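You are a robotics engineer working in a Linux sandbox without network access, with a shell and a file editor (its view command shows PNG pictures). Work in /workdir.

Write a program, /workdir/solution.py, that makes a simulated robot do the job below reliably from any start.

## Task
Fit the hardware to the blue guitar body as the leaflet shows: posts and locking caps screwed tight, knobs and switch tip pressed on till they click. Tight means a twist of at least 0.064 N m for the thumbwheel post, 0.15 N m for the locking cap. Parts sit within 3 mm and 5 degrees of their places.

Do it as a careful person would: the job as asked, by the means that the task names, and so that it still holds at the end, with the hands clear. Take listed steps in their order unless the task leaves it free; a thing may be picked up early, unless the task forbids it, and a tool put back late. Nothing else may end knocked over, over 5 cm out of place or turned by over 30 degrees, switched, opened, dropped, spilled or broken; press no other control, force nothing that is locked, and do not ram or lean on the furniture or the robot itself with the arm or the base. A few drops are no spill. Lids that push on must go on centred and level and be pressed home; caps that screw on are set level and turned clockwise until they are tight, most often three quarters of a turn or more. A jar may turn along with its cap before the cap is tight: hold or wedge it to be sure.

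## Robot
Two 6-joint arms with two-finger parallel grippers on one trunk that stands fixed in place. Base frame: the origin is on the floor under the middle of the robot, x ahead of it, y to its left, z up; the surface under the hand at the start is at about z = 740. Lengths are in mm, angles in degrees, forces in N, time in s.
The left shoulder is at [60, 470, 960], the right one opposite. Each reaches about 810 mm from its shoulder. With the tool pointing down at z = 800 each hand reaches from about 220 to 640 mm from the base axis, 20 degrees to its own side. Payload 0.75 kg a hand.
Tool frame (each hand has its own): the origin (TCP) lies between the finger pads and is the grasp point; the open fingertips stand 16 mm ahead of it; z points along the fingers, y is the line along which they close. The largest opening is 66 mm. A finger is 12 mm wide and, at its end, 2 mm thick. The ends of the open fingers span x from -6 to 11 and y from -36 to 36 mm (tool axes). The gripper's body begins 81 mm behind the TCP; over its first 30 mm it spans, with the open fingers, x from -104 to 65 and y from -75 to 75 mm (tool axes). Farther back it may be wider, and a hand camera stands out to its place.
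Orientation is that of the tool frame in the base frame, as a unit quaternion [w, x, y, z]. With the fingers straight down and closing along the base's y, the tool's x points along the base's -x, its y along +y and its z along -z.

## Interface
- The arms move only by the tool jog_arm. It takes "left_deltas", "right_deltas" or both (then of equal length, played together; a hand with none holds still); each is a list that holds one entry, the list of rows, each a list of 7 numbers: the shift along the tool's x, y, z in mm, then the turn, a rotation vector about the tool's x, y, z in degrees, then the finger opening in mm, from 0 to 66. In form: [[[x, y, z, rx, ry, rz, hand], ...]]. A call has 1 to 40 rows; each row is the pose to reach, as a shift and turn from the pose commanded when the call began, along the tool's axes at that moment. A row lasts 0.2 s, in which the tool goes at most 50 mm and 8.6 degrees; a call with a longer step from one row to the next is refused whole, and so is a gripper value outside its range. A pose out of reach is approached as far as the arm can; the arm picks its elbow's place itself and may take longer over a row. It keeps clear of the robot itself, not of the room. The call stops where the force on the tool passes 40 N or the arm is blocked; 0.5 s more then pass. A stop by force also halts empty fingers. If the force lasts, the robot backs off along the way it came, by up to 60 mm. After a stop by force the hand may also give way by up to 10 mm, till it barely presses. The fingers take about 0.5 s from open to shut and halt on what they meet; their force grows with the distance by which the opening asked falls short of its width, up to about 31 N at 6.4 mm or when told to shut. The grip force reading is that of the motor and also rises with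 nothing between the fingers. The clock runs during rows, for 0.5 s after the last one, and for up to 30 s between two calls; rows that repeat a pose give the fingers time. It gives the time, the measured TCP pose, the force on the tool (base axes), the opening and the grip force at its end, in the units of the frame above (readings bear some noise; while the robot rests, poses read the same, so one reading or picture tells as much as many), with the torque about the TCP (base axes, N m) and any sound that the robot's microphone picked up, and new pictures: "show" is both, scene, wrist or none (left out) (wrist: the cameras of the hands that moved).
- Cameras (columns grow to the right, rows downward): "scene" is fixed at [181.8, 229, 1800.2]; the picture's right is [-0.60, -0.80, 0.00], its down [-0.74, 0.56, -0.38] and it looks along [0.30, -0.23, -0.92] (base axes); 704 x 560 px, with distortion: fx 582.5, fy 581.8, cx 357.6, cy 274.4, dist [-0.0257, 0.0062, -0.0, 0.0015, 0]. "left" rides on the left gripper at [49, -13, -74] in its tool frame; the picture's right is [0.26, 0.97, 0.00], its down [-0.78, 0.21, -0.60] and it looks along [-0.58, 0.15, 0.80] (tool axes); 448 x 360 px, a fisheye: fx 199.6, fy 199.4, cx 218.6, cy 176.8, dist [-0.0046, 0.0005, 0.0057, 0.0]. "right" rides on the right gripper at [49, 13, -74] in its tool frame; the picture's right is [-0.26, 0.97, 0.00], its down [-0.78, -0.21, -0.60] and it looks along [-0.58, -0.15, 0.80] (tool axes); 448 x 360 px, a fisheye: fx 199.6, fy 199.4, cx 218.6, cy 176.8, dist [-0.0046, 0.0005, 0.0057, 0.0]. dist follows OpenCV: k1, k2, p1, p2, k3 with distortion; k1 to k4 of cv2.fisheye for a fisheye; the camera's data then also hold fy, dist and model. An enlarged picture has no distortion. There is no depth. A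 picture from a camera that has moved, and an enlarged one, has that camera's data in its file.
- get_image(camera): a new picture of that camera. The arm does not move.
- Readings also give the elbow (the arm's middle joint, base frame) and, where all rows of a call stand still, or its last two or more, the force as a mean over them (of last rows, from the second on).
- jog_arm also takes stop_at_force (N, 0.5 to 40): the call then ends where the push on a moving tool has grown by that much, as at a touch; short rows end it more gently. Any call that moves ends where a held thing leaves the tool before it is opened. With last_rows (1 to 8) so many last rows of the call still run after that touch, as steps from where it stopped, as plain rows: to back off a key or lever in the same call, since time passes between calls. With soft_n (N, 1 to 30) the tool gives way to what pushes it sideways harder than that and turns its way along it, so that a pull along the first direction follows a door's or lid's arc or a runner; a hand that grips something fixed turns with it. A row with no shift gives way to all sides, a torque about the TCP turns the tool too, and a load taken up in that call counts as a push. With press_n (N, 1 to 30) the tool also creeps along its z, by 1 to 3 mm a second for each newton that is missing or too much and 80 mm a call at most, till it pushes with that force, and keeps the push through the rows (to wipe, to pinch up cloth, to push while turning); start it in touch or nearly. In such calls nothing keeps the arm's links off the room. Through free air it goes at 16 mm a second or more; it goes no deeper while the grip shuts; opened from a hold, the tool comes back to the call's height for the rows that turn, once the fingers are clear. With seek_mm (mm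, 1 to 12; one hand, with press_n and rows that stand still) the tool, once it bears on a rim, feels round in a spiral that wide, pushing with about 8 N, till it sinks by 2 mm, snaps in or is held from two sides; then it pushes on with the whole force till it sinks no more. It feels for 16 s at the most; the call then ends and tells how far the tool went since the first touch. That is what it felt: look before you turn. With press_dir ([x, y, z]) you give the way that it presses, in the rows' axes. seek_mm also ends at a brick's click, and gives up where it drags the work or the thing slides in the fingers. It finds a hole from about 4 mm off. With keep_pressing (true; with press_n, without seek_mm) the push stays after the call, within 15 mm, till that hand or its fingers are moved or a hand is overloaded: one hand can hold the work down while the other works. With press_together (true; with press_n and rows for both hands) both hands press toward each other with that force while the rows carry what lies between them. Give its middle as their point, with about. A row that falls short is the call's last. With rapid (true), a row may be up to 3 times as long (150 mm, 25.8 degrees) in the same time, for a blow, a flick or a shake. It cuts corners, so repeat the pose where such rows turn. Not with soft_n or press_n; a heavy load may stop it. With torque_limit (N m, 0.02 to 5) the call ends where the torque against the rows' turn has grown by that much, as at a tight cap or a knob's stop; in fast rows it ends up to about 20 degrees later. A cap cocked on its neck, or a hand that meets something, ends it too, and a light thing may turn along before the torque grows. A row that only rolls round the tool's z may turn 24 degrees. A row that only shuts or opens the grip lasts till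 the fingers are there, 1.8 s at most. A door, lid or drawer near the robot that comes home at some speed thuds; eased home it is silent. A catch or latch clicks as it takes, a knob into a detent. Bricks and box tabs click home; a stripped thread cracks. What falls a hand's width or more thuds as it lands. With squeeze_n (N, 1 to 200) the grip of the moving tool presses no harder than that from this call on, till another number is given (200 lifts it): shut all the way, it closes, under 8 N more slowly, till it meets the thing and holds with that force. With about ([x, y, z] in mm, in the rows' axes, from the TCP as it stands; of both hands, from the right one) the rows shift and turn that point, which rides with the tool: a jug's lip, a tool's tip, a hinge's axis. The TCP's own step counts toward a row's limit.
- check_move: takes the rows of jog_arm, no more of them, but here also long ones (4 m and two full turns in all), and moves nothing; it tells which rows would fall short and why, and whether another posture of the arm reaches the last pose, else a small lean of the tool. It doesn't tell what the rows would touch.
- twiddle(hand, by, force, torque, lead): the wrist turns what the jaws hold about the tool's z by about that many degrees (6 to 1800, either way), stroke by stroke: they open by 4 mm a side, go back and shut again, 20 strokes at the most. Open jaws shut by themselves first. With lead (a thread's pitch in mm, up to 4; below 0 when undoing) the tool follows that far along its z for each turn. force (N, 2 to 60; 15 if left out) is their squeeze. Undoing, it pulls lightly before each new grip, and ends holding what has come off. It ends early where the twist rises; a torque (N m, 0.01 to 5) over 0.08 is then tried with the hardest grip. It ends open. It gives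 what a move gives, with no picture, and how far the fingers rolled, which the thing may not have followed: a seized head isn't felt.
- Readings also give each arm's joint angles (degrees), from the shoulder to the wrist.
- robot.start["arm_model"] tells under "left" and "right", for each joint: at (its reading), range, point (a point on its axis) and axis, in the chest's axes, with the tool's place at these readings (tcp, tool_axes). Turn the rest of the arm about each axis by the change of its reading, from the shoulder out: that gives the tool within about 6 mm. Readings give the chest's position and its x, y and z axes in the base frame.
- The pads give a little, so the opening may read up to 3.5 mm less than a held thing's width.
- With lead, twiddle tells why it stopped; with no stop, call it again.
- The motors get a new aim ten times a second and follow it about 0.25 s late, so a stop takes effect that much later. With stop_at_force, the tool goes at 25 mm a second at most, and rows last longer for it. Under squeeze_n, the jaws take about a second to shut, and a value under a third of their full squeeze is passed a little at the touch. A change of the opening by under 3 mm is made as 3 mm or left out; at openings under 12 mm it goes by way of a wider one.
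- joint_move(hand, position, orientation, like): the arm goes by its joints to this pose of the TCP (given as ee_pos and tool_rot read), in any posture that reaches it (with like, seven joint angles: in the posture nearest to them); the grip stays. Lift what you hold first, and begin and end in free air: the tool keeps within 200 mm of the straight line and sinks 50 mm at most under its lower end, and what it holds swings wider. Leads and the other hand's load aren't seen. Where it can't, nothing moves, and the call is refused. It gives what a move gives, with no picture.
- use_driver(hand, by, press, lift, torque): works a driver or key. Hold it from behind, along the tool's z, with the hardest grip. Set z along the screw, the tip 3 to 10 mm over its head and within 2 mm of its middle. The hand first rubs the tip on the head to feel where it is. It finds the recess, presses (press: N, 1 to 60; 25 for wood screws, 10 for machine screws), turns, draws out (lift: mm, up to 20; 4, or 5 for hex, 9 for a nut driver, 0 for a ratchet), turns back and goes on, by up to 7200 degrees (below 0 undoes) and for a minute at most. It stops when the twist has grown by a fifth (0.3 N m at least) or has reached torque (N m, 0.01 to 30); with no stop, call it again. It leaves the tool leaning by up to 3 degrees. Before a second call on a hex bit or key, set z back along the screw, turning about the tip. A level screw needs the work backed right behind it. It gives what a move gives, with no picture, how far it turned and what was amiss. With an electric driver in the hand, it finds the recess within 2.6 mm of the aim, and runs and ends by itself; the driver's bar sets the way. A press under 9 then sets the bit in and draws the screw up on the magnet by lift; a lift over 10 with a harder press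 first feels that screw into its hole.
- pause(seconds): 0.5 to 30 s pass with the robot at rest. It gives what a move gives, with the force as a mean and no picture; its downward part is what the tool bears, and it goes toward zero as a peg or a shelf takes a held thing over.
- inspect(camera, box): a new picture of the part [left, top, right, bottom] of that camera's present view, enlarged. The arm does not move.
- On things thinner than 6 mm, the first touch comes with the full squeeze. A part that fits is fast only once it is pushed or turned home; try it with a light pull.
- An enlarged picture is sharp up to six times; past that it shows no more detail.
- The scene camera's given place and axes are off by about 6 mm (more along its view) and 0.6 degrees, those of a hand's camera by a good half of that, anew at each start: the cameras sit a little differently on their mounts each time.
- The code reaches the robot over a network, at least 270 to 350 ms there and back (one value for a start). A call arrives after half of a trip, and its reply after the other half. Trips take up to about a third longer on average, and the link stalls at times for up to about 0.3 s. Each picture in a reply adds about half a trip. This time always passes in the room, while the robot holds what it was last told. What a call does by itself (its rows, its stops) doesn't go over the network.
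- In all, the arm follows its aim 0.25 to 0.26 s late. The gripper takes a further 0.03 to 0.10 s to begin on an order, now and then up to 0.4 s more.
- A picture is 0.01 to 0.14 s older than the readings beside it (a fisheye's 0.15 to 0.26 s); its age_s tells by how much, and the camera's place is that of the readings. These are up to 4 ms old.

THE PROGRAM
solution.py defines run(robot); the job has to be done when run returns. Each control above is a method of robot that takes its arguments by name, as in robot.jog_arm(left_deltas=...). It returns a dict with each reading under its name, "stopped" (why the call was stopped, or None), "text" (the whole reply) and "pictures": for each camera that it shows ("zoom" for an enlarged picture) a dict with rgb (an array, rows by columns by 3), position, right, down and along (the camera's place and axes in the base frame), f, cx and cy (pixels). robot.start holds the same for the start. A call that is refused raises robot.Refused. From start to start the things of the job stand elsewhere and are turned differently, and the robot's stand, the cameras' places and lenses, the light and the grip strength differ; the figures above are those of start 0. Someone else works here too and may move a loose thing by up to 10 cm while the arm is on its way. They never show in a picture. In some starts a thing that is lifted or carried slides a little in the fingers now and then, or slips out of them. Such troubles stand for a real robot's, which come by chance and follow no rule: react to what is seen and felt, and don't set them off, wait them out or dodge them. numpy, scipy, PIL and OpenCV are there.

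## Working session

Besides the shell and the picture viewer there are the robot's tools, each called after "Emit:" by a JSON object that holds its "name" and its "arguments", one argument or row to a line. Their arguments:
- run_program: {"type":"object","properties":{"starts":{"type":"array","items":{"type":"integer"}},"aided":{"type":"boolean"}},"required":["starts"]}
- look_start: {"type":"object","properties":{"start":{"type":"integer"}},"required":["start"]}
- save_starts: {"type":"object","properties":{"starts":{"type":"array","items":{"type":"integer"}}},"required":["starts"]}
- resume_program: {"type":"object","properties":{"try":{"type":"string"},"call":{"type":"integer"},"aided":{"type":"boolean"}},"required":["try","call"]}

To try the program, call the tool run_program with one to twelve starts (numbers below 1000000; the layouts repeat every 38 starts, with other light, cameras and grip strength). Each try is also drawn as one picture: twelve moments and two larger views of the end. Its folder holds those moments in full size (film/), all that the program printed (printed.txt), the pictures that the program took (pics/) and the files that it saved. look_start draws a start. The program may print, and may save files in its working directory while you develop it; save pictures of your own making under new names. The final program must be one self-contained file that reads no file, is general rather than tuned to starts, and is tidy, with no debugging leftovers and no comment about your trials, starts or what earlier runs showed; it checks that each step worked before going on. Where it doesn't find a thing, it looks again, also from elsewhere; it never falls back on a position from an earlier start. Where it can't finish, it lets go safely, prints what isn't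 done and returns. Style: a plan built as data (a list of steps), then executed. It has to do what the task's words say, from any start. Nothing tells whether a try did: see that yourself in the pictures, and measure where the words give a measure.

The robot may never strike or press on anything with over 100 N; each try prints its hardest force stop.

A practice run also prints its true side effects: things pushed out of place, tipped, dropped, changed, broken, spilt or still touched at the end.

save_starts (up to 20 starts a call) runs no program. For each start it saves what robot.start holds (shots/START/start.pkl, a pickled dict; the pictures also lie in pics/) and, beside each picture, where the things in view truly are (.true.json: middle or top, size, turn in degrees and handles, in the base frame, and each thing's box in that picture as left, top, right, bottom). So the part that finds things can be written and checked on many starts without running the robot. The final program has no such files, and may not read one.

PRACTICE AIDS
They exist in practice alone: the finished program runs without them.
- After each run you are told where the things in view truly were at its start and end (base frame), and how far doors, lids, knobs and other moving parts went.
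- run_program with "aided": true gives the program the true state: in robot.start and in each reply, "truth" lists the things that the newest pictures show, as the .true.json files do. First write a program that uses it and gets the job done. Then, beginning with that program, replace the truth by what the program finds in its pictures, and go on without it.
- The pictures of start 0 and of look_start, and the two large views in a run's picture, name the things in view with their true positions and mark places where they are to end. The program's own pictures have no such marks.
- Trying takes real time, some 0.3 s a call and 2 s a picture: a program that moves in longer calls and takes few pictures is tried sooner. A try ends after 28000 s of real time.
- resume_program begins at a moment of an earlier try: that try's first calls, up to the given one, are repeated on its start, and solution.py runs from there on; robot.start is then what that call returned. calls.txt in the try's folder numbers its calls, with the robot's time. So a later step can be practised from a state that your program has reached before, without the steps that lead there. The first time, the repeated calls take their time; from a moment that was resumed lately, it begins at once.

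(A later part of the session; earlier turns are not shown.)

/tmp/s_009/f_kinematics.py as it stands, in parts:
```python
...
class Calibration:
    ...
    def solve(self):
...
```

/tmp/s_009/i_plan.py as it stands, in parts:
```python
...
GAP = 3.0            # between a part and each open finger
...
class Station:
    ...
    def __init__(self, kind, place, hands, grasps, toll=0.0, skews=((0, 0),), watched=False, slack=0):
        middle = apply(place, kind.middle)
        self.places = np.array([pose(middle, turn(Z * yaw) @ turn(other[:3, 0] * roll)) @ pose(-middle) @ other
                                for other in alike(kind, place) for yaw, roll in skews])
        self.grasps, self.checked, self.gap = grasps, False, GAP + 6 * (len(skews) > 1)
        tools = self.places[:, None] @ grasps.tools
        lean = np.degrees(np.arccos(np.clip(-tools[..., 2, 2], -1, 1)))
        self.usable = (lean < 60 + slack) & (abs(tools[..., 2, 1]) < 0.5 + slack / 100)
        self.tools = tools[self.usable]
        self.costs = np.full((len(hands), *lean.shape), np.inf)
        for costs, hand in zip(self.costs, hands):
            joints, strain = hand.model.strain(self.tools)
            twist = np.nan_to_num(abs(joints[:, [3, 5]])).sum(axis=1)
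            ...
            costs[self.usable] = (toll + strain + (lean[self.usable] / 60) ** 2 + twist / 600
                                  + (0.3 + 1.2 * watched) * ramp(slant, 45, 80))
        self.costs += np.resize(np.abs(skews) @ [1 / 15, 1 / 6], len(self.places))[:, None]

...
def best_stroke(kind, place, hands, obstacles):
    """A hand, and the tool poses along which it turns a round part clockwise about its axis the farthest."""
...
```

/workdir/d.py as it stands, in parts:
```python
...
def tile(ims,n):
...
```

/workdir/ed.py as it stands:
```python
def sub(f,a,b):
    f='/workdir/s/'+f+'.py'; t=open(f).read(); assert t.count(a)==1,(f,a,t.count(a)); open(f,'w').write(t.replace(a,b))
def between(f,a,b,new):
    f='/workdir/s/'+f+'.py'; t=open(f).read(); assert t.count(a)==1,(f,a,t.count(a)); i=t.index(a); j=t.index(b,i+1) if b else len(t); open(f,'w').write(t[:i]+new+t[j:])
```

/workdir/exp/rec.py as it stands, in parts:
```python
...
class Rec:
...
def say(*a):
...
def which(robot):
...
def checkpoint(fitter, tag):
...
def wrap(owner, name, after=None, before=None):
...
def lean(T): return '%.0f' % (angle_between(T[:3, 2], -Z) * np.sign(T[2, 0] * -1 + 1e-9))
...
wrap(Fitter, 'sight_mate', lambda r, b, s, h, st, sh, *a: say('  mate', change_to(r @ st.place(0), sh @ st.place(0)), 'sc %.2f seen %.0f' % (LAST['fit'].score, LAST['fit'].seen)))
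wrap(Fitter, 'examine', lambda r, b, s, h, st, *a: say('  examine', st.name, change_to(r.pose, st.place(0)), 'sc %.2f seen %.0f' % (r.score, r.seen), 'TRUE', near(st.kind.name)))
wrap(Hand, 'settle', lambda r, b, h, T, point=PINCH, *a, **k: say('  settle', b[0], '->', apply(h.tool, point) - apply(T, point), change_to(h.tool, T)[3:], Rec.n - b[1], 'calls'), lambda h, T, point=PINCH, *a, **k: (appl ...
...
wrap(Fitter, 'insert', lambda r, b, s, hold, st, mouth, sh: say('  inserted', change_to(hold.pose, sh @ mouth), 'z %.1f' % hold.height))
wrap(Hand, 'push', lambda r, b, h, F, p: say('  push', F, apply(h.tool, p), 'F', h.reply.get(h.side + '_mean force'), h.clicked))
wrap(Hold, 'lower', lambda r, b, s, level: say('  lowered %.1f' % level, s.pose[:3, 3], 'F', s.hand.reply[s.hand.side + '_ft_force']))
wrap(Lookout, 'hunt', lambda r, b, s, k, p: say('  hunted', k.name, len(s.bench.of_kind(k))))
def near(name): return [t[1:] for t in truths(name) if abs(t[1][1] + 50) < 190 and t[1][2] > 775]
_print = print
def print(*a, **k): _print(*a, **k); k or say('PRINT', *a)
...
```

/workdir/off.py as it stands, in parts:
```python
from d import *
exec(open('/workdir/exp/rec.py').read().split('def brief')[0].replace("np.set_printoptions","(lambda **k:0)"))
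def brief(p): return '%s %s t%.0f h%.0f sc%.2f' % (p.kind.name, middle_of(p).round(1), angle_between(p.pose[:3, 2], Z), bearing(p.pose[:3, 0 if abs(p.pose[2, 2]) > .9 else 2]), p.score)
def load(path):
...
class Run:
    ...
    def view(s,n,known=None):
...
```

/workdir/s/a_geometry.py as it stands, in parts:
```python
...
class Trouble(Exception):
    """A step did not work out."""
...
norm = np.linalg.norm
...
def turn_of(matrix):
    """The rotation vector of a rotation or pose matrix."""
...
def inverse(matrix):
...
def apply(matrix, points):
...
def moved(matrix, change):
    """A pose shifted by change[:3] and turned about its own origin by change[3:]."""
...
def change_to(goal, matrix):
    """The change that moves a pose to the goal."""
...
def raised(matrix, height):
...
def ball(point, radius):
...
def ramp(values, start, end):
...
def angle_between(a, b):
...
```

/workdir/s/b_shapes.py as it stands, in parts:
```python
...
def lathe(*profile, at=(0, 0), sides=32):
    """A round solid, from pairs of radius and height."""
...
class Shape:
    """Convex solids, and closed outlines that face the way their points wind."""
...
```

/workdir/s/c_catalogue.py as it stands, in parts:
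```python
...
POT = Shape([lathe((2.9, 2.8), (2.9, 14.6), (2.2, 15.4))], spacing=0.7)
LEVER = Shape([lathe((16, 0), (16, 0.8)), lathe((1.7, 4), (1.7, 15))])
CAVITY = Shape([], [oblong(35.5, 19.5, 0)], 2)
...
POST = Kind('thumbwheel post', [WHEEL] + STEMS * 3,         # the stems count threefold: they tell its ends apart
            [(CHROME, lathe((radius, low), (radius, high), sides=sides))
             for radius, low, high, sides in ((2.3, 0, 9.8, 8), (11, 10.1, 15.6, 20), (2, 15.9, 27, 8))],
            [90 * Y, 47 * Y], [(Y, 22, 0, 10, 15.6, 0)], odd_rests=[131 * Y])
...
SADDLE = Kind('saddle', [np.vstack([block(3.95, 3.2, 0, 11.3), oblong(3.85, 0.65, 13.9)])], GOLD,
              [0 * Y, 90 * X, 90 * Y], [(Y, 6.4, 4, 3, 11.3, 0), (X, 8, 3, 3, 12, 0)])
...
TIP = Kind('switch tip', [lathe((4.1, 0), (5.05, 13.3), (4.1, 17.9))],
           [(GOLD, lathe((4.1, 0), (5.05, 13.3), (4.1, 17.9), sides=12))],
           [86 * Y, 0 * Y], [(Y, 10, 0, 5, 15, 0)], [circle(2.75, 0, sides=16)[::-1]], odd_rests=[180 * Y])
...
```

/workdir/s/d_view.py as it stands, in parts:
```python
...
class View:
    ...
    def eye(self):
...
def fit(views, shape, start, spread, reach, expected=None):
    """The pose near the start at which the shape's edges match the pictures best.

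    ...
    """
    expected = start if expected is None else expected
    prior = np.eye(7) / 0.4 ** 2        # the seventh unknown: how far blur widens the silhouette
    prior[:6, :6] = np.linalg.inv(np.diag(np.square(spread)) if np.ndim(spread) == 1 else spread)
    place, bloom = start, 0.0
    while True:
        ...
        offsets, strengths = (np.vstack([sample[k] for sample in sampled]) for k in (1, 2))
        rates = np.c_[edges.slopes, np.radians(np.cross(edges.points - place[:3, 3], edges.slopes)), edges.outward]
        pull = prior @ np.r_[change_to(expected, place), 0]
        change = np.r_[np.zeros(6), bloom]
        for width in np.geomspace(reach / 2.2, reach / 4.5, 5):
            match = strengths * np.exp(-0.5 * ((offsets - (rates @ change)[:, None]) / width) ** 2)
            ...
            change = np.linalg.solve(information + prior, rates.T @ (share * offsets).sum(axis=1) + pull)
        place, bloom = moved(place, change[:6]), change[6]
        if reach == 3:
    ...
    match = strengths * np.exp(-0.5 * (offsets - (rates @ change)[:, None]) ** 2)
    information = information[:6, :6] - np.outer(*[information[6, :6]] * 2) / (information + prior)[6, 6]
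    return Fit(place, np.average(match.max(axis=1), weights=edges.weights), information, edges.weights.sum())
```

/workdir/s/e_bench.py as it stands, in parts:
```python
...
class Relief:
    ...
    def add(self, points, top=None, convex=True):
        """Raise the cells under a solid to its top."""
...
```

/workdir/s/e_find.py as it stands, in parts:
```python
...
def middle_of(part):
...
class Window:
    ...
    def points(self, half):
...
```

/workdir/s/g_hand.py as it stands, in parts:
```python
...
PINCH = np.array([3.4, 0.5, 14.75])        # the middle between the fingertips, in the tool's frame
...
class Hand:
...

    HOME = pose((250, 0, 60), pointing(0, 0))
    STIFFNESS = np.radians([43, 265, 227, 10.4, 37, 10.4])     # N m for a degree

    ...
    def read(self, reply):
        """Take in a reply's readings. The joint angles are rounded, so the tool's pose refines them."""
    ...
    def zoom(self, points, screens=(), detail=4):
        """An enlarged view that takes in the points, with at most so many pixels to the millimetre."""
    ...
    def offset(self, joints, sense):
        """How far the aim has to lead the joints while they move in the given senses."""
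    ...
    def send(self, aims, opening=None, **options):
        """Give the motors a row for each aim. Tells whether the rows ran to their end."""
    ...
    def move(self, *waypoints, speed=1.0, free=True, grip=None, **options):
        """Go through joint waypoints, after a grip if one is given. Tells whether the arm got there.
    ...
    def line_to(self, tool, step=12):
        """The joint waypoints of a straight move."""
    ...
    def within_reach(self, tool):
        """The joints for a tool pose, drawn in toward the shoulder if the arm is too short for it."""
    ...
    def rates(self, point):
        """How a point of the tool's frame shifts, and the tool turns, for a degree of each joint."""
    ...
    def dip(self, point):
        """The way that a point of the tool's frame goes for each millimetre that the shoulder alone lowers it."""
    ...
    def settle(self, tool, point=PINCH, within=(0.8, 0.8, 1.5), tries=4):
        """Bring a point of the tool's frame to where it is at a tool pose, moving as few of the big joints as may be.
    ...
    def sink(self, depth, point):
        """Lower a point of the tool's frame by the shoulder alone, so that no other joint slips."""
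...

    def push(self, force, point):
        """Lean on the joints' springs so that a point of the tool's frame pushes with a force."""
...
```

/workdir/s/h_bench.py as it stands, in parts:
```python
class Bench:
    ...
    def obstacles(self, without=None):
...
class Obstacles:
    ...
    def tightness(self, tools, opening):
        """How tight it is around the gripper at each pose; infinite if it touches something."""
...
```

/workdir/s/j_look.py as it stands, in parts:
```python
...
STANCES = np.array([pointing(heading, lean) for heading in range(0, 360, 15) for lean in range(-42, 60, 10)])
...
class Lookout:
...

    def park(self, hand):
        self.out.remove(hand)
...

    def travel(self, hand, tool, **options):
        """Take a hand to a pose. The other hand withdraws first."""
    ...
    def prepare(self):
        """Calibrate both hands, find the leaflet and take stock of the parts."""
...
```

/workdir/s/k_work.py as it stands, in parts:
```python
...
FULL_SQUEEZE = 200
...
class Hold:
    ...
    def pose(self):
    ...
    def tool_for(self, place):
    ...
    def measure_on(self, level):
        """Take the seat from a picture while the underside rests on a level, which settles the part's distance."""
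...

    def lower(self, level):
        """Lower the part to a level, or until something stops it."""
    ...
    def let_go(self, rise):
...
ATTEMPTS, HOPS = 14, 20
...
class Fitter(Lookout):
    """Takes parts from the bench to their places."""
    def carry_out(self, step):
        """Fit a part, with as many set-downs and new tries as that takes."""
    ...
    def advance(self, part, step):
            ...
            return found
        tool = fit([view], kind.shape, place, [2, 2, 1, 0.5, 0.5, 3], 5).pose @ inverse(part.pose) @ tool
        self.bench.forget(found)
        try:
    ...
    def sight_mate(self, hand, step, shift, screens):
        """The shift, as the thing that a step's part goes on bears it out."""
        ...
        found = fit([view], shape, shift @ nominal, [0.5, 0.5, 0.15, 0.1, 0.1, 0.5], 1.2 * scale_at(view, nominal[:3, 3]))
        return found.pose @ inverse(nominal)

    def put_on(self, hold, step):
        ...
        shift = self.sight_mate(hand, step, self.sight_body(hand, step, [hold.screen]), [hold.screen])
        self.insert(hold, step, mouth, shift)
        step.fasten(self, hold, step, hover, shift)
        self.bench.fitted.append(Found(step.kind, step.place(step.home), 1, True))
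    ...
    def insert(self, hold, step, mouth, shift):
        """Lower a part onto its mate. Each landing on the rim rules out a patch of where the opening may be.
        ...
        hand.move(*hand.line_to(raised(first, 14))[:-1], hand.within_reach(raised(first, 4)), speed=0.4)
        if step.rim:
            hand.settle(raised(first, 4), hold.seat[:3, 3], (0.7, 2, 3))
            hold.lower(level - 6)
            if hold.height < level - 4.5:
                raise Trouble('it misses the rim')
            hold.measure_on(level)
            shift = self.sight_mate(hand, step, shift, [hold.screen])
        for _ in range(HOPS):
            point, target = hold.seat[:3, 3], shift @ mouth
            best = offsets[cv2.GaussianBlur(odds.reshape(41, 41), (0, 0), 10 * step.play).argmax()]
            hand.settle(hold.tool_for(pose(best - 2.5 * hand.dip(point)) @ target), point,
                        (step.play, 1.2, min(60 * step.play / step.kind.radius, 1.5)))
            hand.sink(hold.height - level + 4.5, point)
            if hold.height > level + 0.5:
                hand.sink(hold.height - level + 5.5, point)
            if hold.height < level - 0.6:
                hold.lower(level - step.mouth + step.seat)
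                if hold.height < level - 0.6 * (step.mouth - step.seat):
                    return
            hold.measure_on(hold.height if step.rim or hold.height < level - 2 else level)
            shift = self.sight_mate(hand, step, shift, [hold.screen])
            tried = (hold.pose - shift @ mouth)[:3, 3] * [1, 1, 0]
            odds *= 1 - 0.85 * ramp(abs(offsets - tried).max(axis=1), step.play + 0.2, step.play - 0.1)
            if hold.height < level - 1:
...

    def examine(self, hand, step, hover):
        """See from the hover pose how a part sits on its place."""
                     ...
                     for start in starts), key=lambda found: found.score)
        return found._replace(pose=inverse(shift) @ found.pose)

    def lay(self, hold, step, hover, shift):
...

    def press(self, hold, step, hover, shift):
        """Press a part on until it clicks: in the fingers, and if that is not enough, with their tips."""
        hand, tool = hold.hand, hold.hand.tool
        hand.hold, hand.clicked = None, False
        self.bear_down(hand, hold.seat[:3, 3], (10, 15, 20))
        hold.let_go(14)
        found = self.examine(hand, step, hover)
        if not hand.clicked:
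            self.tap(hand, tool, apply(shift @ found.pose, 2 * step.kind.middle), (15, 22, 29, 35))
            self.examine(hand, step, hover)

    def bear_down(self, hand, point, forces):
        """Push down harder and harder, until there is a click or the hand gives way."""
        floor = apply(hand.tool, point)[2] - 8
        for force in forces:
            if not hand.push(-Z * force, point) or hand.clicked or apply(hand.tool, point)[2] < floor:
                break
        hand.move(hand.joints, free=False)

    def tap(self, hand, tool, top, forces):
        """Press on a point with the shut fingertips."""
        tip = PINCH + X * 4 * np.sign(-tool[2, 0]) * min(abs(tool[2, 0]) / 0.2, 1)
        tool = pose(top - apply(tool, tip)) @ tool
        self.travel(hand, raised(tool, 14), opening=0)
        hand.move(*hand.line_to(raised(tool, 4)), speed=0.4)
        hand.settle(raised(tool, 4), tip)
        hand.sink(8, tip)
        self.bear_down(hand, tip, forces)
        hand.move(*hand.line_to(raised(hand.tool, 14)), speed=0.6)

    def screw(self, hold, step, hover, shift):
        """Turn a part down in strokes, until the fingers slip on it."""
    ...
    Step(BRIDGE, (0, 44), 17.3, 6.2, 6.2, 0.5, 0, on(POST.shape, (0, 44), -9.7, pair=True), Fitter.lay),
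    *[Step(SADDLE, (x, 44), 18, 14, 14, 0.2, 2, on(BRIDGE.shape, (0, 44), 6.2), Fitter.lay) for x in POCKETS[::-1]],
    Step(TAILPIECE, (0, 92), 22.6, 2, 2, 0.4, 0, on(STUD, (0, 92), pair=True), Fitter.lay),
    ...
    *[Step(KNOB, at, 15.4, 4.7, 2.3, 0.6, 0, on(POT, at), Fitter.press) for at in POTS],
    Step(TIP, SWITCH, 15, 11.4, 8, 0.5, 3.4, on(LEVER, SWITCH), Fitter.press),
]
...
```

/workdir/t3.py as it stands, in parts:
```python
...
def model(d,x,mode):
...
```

```bash
cd /workdir && python3 - <<'E'
from ed import *
# scale nuisance in fit
sub('d_view',"""    prior = np.eye(7) / 0.4 ** 2        # the seventh unknown: how far blur widens the silhouette
""","""    prior = np.diag([*np.ones(6), 1 / 0.4, shape.radius / 0.3]) ** 2     # also unknown: the blur's width, the exact size
""")
sub('d_view',"place, bloom = start, 0.0","place, looks = start, np.zeros(2)")
sub('d_view',"""        rates = np.c_[edges.slopes, np.radians(np.cross(edges.points - place[:3, 3], edges.slopes)), edges.outward]
        pull = prior @ np.r_[change_to(expected, place), 0]
        change = np.r_[np.zeros(6), bloom]
""","""        rates = np.c_[edges.slopes, np.radians(np.cross(edges.points - place[:3, 3], edges.slopes)), edges.outward,
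                      ((edges.points - apply(place, shape.points.mean(axis=0))) * edges.slopes).sum(axis=1)]
        pull = prior @ np.r_[change_to(expected, place), 0, 0]
        change = np.r_[np.zeros(6), looks]
""")
sub('d_view',"place, bloom = moved(place, change[:6]), change[6]","place, looks = moved(place, change[:6]), change[6:]")
sub('d_view',"information = information[:6, :6] - np.outer(*[information[6, :6]] * 2) / (information + prior)[6, 6]",
 "information = information[:6, :6] - information[:6, 6:] @ np.linalg.solve((information + prior)[6:, 6:], information[6:, :6])")
sub('c_catalogue',"LEVER = Shape([lathe((16, 0), (16, 0.8)), lathe((1.7, 4), (1.7, 15))])","LEVER = Shape([lathe((16, 0), (16, 0.8)), lathe((6.9, 0.8), (6.9, 4.3)), lathe((1.7, 4.3), (1.7, 15))])")
sub('g_hand',"np.radians([43, 265, 227, 10.4, 37, 10.4])","np.radians([110, 265, 250, 65, 100, 30])")
between('g_hand',"    def push(self, force, point):",None,'''    def push(self, forces, point, joints):
        """Lean on the joints' springs, from where they stood, so that a point of the tool's frame pushes straight down."""
        bends = np.degrees(self.rates(point)[2] / -1000) / self.STIFFNESS
        rest = joints + self.offset(joints, np.clip(bends * 200, -1, 1))
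        return self.send([rest + bends * force for force in forces])
''')
sub('i_plan',"(0.3 + 1.2 * watched) * ramp(slant, 45, 80))","0.3 * ramp(slant, 45, 80) + 1.4 * watched * ramp(slant, 25, 80))")
open('s/i_plan.py','a').write('''

def best_press(point, hands, obstacles, idle):
    """A hand, and the most upright tool pose at which its shut fingertips rest on a point."""
    tools, choices = np.tile(np.eye(4), (len(STANCES), 1, 1)), []
    edges = PINCH - X * 20 * STANCES[:, 2, :1].clip(-0.2, 0.2)
    tools[:, :3, :3], tools[:, :3, 3] = STANCES, point - np.einsum('nij,nj->ni', STANCES, edges)
    costs = obstacles.tightness(tools, 0) + 30 * (1 + STANCES[:, 2, 2])
    for hand in hands:
        joints, strain = hand.model.strain(tools)
        totals = costs + strain + (hand in idle) + np.nan_to_num(abs(joints - hand.joints)).max(axis=1) / 120
        choices.append((totals.min(), len(choices), hand, tools[totals.argmin()]))
    cost, _, hand, tool = min(choices)
    if np.isinf(cost):
        raise Trouble('no hand can press on it')
    return hand, tool
''')
sub('k_work',"""    def lower(self, level):""",'''    def land(self, place, height, overshoot, within):
        """Bring the part down on a place from a height, by the shoulder alone."""
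        hand, point, level = self.hand, self.seat[:3, 3], place[2, 3]
        hand.settle(self.tool_for(pose(-height * hand.dip(point)) @ place), point, within)
        hand.sink(self.height - level + overshoot, point)
        if self.height > level + 0.5:
            hand.sink(self.height - level + overshoot + 1, point)

    def lower(self, level):''')
sub('k_work',"""        tool = fit([view], kind.shape, place, [2, 2, 1, 0.5, 0.5, 3], 5).pose @ inverse(part.pose) @ tool
""","""        expected = pose(part.pose[:3, 3], place[:3, :3]) if norm(middle_of(found) - middle_of(part)) < 5 else place
        tool = fit([view], kind.shape, place, [1.2, 1.2, 0.7, 0.5, 0.5, 3], 5, expected).pose @ inverse(part.pose) @ tool
""")
between('k_work',"        if step.rim:\n            hand.settle(raised(first","    def examine(",'''        if step.rim:
            hold.land(shift @ mouth @ pose(Y * step.rim), 4, 6.5, (0.6, 1.5, 3))
            if hold.height < level - 4.5:
                raise Trouble('it misses the rim')
            hold.measure_on(level)
            shift = self.sight_mate(hand, step, shift, [hold.screen])
        for _ in range(HOPS):
            best = offsets[cv2.GaussianBlur(odds.reshape(41, 41), (0, 0), 10 * step.play).argmax()]
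            hold.land(pose(best) @ shift @ mouth, 2.5, 4.5, (step.play, 1.2, min(60 * step.play / step.kind.radius, 1.5)))
            if hold.height < level - 0.6:
                hold.lower(level - step.mouth + step.seat)
                if hold.height < level - 0.6 * (step.mouth - step.seat) and norm((hold.pose - shift @ mouth)[:2, 3]) < 3.5:
                    return
            hold.measure_on(level if hold.height > level - (0.3 if step.rim else 2) else hold.height)
            shift = self.sight_mate(hand, step, shift, [hold.screen])
            tried = (hold.pose - shift @ mouth)[:3, 3] * [1, 1, 0]
            odds *= 1 - 0.85 * ramp(abs(offsets - tried).max(axis=1), step.play + 0.2, step.play - 0.1)
            if hold.height < level - 1:
                hand.move(*hand.line_to(raised(hand.tool, level - hold.height + 2)), speed=0.3, free=False)
        hand.move(*hand.line_to(raised(hand.tool, 15)), speed=0.5)
        raise Trouble('it does not go in')

''')
sub('k_work',"""        return found.pose @ inverse(nominal)
""","""        return found.pose @ inverse(nominal) if found.seen > 12 else shift
""")
sub('k_work',"        return found._replace(pose=inverse(shift) @ found.pose)\n","        return found._replace(pose=inverse(shift) @ found.pose), shift\n")
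between('k_work',"    def press(self, hold","    def screw(",'''    def press(self, hold, step, hover, shift):
        """Press a part on with the shut fingertips until it clicks."""
        hold.let_go(14)
        top = 2 * step.kind.middle
        hand, tool = best_press(apply(step.place(step.seat), top), self.hands, self.bench.obstacles(), self.idle())
        tip = apply(inverse(tool), apply(step.place(step.seat), top))
        hand.clicked = hold.hand.clicked
        for _ in range(3):
            found, shift = self.examine(hand, step, raised(tool, 14))
            if hand.clicked:
                return
            touch = pose(apply(shift @ found.pose, top) - apply(tool, tip)) @ tool
            hand.move(*hand.line_to(pose(-3 * hand.dip(tip)) @ touch), speed=0.4, grip=0, squeeze_n=FULL_SQUEEZE)
            hand.settle(pose(-3 * hand.dip(tip)) @ touch, tip, (0.6, 1.5, 5))
            hand.sink(8, tip)
            self.bear_down(hand, tip)
            hand.move(*hand.line_to(raised(hand.tool, 14)), speed=0.6)

    def bear_down(self, hand, tip):
        """Push down harder and harder, until there is a click or the fingers slide."""
        joints, start, force = hand.joints, apply(hand.tool, tip), 4
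        for harder in (13, 18, 23, 28, 32):
            pushed = hand.push([*np.linspace(force, harder, 4), harder, harder], tip, joints)
            force = harder
            if hand.clicked or not pushed or norm(apply(hand.tool, tip) - start) > 5:
                break
        if pushed:
            hand.push(np.linspace(force, 0, 4), tip, joints)

''')
sub('k_work',"        self.insert(hold, step, mouth, shift)\n","        hand.clicked = False\n        self.insert(hold, step, mouth, shift)\n")
sub('j_look',"    def park(self, hand):","    def idle(self):\n        return [hand for hand in self.hands if hand not in self.out]\n\n    def park(self, hand):")
sub('k_work',"18, 14, 14, 0.2, 2,","18, 14, 14, 0.3, 5.5,")
sub('k_work',"15, 11.4, 8, 0.5, 3.4,","15, 11.4, 8, 0.6, 2.4,")
t=open('exp/rec.py').read()
t=t.replace("change_to(r.pose, st.place(0)), 'sc %.2f seen %.0f' % (r.score, r.seen)","change_to(r[0].pose, st.place(0)), 'sc %.2f seen %.0f' % (r[0].score, r[0].seen)")
t=t.replace("lambda r, b, h, F, p: say('  push', F,","lambda r, b, h, F, p, q: say('  push', F[-1], h.joints - q,")
t=t.replace("def near(","wrap(G, 'best_press', lambda r, b, *a: say('press', r[0].side, 'lean', lean(r[1])))\ndef near(")
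open('exp/rec.py','w').write(t)
E
cat > exp/x3.py <<'E'
SAD, POSTS, CAPS = [19, 4, 5, 6, 7, 8, 9, 10], [19, 4], [13, 14]
JOBS = {0: SAD[1:], 1: SAD, 16: SAD[1:], 10: SAD, 8: SAD[1:], 6: POSTS, 4: POSTS, 5: CAPS + [19], 18: CAPS + [19], 12: CAPS + [19], 7: [19, 16, 17, 18, 4], 2: [19, 16, 17, 18, 13, 14]}
LIMIT = 680
def scan(r, b, self, hold, step, mouth, shift):
    if step.kind not in (SADDLE, TIP) or LAST.get('scanned', []).count(step.kind) >= 1: return
    LAST['scanned'] = LAST.get('scanned', []) + [step.kind]; hand = hold.hand; level = (shift @ mouth)[2, 3]; seat = hold.height
    hold.measure_on(hold.height); centre = raised(hold.pose, level - hold.height); centre[:3, :3] = (shift @ mouth)[:3, :3]
    shift = self.sight_mate(hand, step, shift, [hold.screen]); say('SCAN centre', (centre - shift @ mouth)[:3, 3], 'depth', seat - level)
    for off in ([(0, 1), (0, -1.7), (0, 2.4), (0, -3.1), (1.5, 0), (-2.2, 0)] if step.kind is TIP else [(0, .6), (0, -1.1), (0, 1.6), (0, -2.2), (.6, 0), (-1.1, 0), (1.6, 0)]):
        hand.move(*hand.line_to(raised(hand.tool, level - hold.height + 3)), speed=0.3, free=False)
        place = centre @ pose((*off, 0)); point = hold.seat[:3, 3]
        hand.settle(hold.tool_for(pose(-2.5 * hand.dip(point)) @ place), point, (0.3, 1.2, 1.5))
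        aimed = hold.pose[:3, 3] + hand.dip(point) * (hold.height - level)
        hand.sink(hold.height - level + 4.5, point); first = hold.pose
        hand.sink(6, point); before = hold.seat; hold.measure_on(hold.height)
        say('SCAN', off, 'aimed', apply(inverse(centre), aimed), 'first', apply(inverse(centre), first[:3, 3]), 'then', apply(inverse(centre), hold.pose[:3, 3]), 'turn', change_to(hold.seat, before)[3:])
    hand.move(*hand.line_to(raised(hand.tool, level - hold.height + 3)), speed=0.3, free=False)
    _insert(self, hold, step._replace(rim=0), mouth, shift)
_insert = Fitter.insert
wrap(Fitter, 'insert', scan)
def screw(self, hold, step, hover, shift):
    hand, opening = hold.hand, hold.width + 1 + 2 * GAP
    hold.let_go(14)
    if LAST['skip']: return
    self.examine(hand, step, hover)
    _, tools = best_stroke(step.kind, shift @ step.place(step.home), [hand], self.bench.obstacles())
    self.travel(hand, raised(tools[0], 14), opening=opening)
    hand.move(*hand.line_to(tools[0]), speed=0.4)
    def stroke(tools, limit, squeeze, speed=1):
        hand.settle(tools[0], within=(1.3, 1.2, 4)); b = hand.tool
        ok = hand.move(*map(hand.model.joints, tools[1:]), speed=speed, free=False, grip=0, squeeze_n=squeeze, torque_limit=limit)
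        a = abs(turn_of(hand.tool @ inverse(b))[2]); r = hand.reply
        if total > 1300: hand.zoom(ball(apply(hand.tool, PINCH), 22))
        say('TURN %.0f +%.0f lim %.2f sq %d' % (total, a, limit, squeeze), 'ok' if ok else 'STOP', 'T', r[hand.side + '_ft_torque'], 'w', hand.width, r[hand.side + '_finger_force'], near(LAST['name']) if total > 1300 else '')
        hand.move(*[hand.within_reach(raised(tool, 3)) for tool in tools[min(int(a / 5), len(tools) - 2):0:-1]], hand.model.joints(tools[0]), grip=opening)
        return a
    total, post = 0, step.kind is POST
    for limit in [0.03, 0.05, 0.08, 0.11] + [0.15, 0.11, 0.08, 0.15, 0.2] * 10:
        total += stroke(tools, limit, 10 if post else 200)
        if total > 1560: break
    for limit, squeeze in [(0.05, 10), (0.08, 10), (0.11, 10), (0.08, 16), (0.12, 16), (0.16, 16)] * post + [(l, 200) for l in (0.12, 0.16, 0.2, 0.24, 0.28, 0.34, 0.42, 0.55)]:
        stroke(tools[:9], limit, squeeze, 0.6)
    hand.move(*hand.line_to(raised(hand.tool, 14)), speed=0.6)
    self.examine(hand, step, hover)
PLAN = [s._replace(fasten=screw) if s.fasten is Fitter.screw else s for s in PLAN]
def run(robot):
    s = which(robot); robot = Rec(robot); t0 = time.process_time(); n = 0; LAST['skip'] = 6 in JOBS[s]
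    if LAST['skip']:
        for k in range(4, 13):
            p = PLAN[k]; PLAN[k] = p._replace(home=p.home + 3.3) if k < 6 else p._replace(mouth=p.mouth + 3.3, seat=p.seat + 3.3, home=p.home + 3.3, mate=(p.mate[0], raised(p.mate[1], 3.3), p.mate[2]))
    try:
        fitter = Fitter(robot); fitter.prepare(); say('cpu', time.process_time() - t0, sorted(p.kind.name[:3] for p in fitter.bench.loose), len(fitter.bench.loose))
        for k in JOBS[s]:
            if Rec.t > LIMIT - (250 if k in (4, 13, 14) else 60): break
            step = PLAN[k]; say('STEP', step.name); LAST.update(name=step.kind.name, radius=step.kind.radius, turned=0)
            if k in (4, 6, 7, 14, 19): checkpoint(fitter, k)
            try: fitter.carry_out(step)
            except Trouble as e: say('FAILED', e)
    except Exception: say(traceback.format_exc()); _print(traceback.format_exc()[-100:])
    say('cpu', time.process_time() - t0)
ATTEMPTS = 4
_choose = Fitter.advance
def advance(self, *a):
    if Rec.t > LIMIT: raise RuntimeError('late')
    return _choose(self, *a)
Fitter.advance = advance
E
python3 build.py rec x3 && python3 lint.py | grep -v 'self [A-Z]'; cat > m4.py <<'E'
from off import *
# re-run in-hand fits with the scale nuisance
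for run in ('010_start0','010_start5','010_start7'):
    R=Run(run); done=set()
    for n,who,name,start,a,r in R.F:
        if who in('measure','<listcomp>') and n not in done and name.split('.')[0] in('TIP','SADDLE') and n<330+60*(run[-1]=='5'):
            done.add(n); v=R.view(n); f=fit([v],eval(name),start,*a); I=inverse(v.tool)
            print(run,n,name,(I@r[0]-I@start)[:3,3],'%.2f'%r[1],'->',(I@f.pose-I@start)[:3,3],'%.2f'%f.score)
f=load('runs/010_start7/state_54_19.pkl')
for st in PLAN[16:]:
    h,T=best_press(apply(st.place(st.seat),2*st.kind.middle),f.hands,f.bench.obstacles(),f.idle()); print(h.side,angle_between(T[:3,2],-Z),apply(inverse(T),apply(st.place(st.seat),2*st.kind.middle)),T[2,0])
E
python3 m4.py
```

```text
2098 lines
010_start0 278 SADDLE.shape [-0.49 -0.23 -0.32] 0.91 -> [-0.74 -0.14  0.08] 0.95
010_start0 280 SADDLE.shape [0.12 0.01 0.71] 0.62 -> [ 0.22  0.06 -0.07] 0.87
010_start0 298 SADDLE.shape [-0.48 -0.16 -0.24] 0.93 -> [-0.7  -0.09  0.09] 0.94
010_start0 300 SADDLE.shape [-0.   -0.04  0.2 ] 0.85 -> [0.23 0.04 0.1 ] 0.84
010_start0 319 SADDLE.shape [-1.63 -0.17 -0.32] 0.95 -> [-1.82 -0.11 -0.05] 0.96
010_start0 321 SADDLE.shape [ 0.03 -0.    0.18] 0.86 -> [ 0.19 -0.02  0.17] 0.87
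010_start5 351 TIP.shape [-0.46  0.12 -2.41] 0.85 -> [-1.24 -0.11 -1.06] 0.89
010_start5 353 TIP.shape [ 0.31  0.25 -0.81] 0.87 -> [-0.09  0.16 -0.15] 0.88
010_start7 65 TIP.shape [-2.76 -0.12 -0.52] 0.83 -> [-2.54 -0.11 -0.64] 0.82
010_start7 67 TIP.shape [ 0.38 -0.   -0.12] 0.84 -> [0.17 0.02 0.18] 0.85
right 8.000000000815385 [ 6.18  0.5  14.75] -0.13917310096006533
left 2.0000000032818894 [ 2.7   0.5  14.75] 0.0348994967025009
left 2.0000000032818894 [ 2.7   0.5  14.75] 0.0348994967025009
right 8.000000000815385 [ 6.18  0.5  14.75] -0.13917310096006533
```

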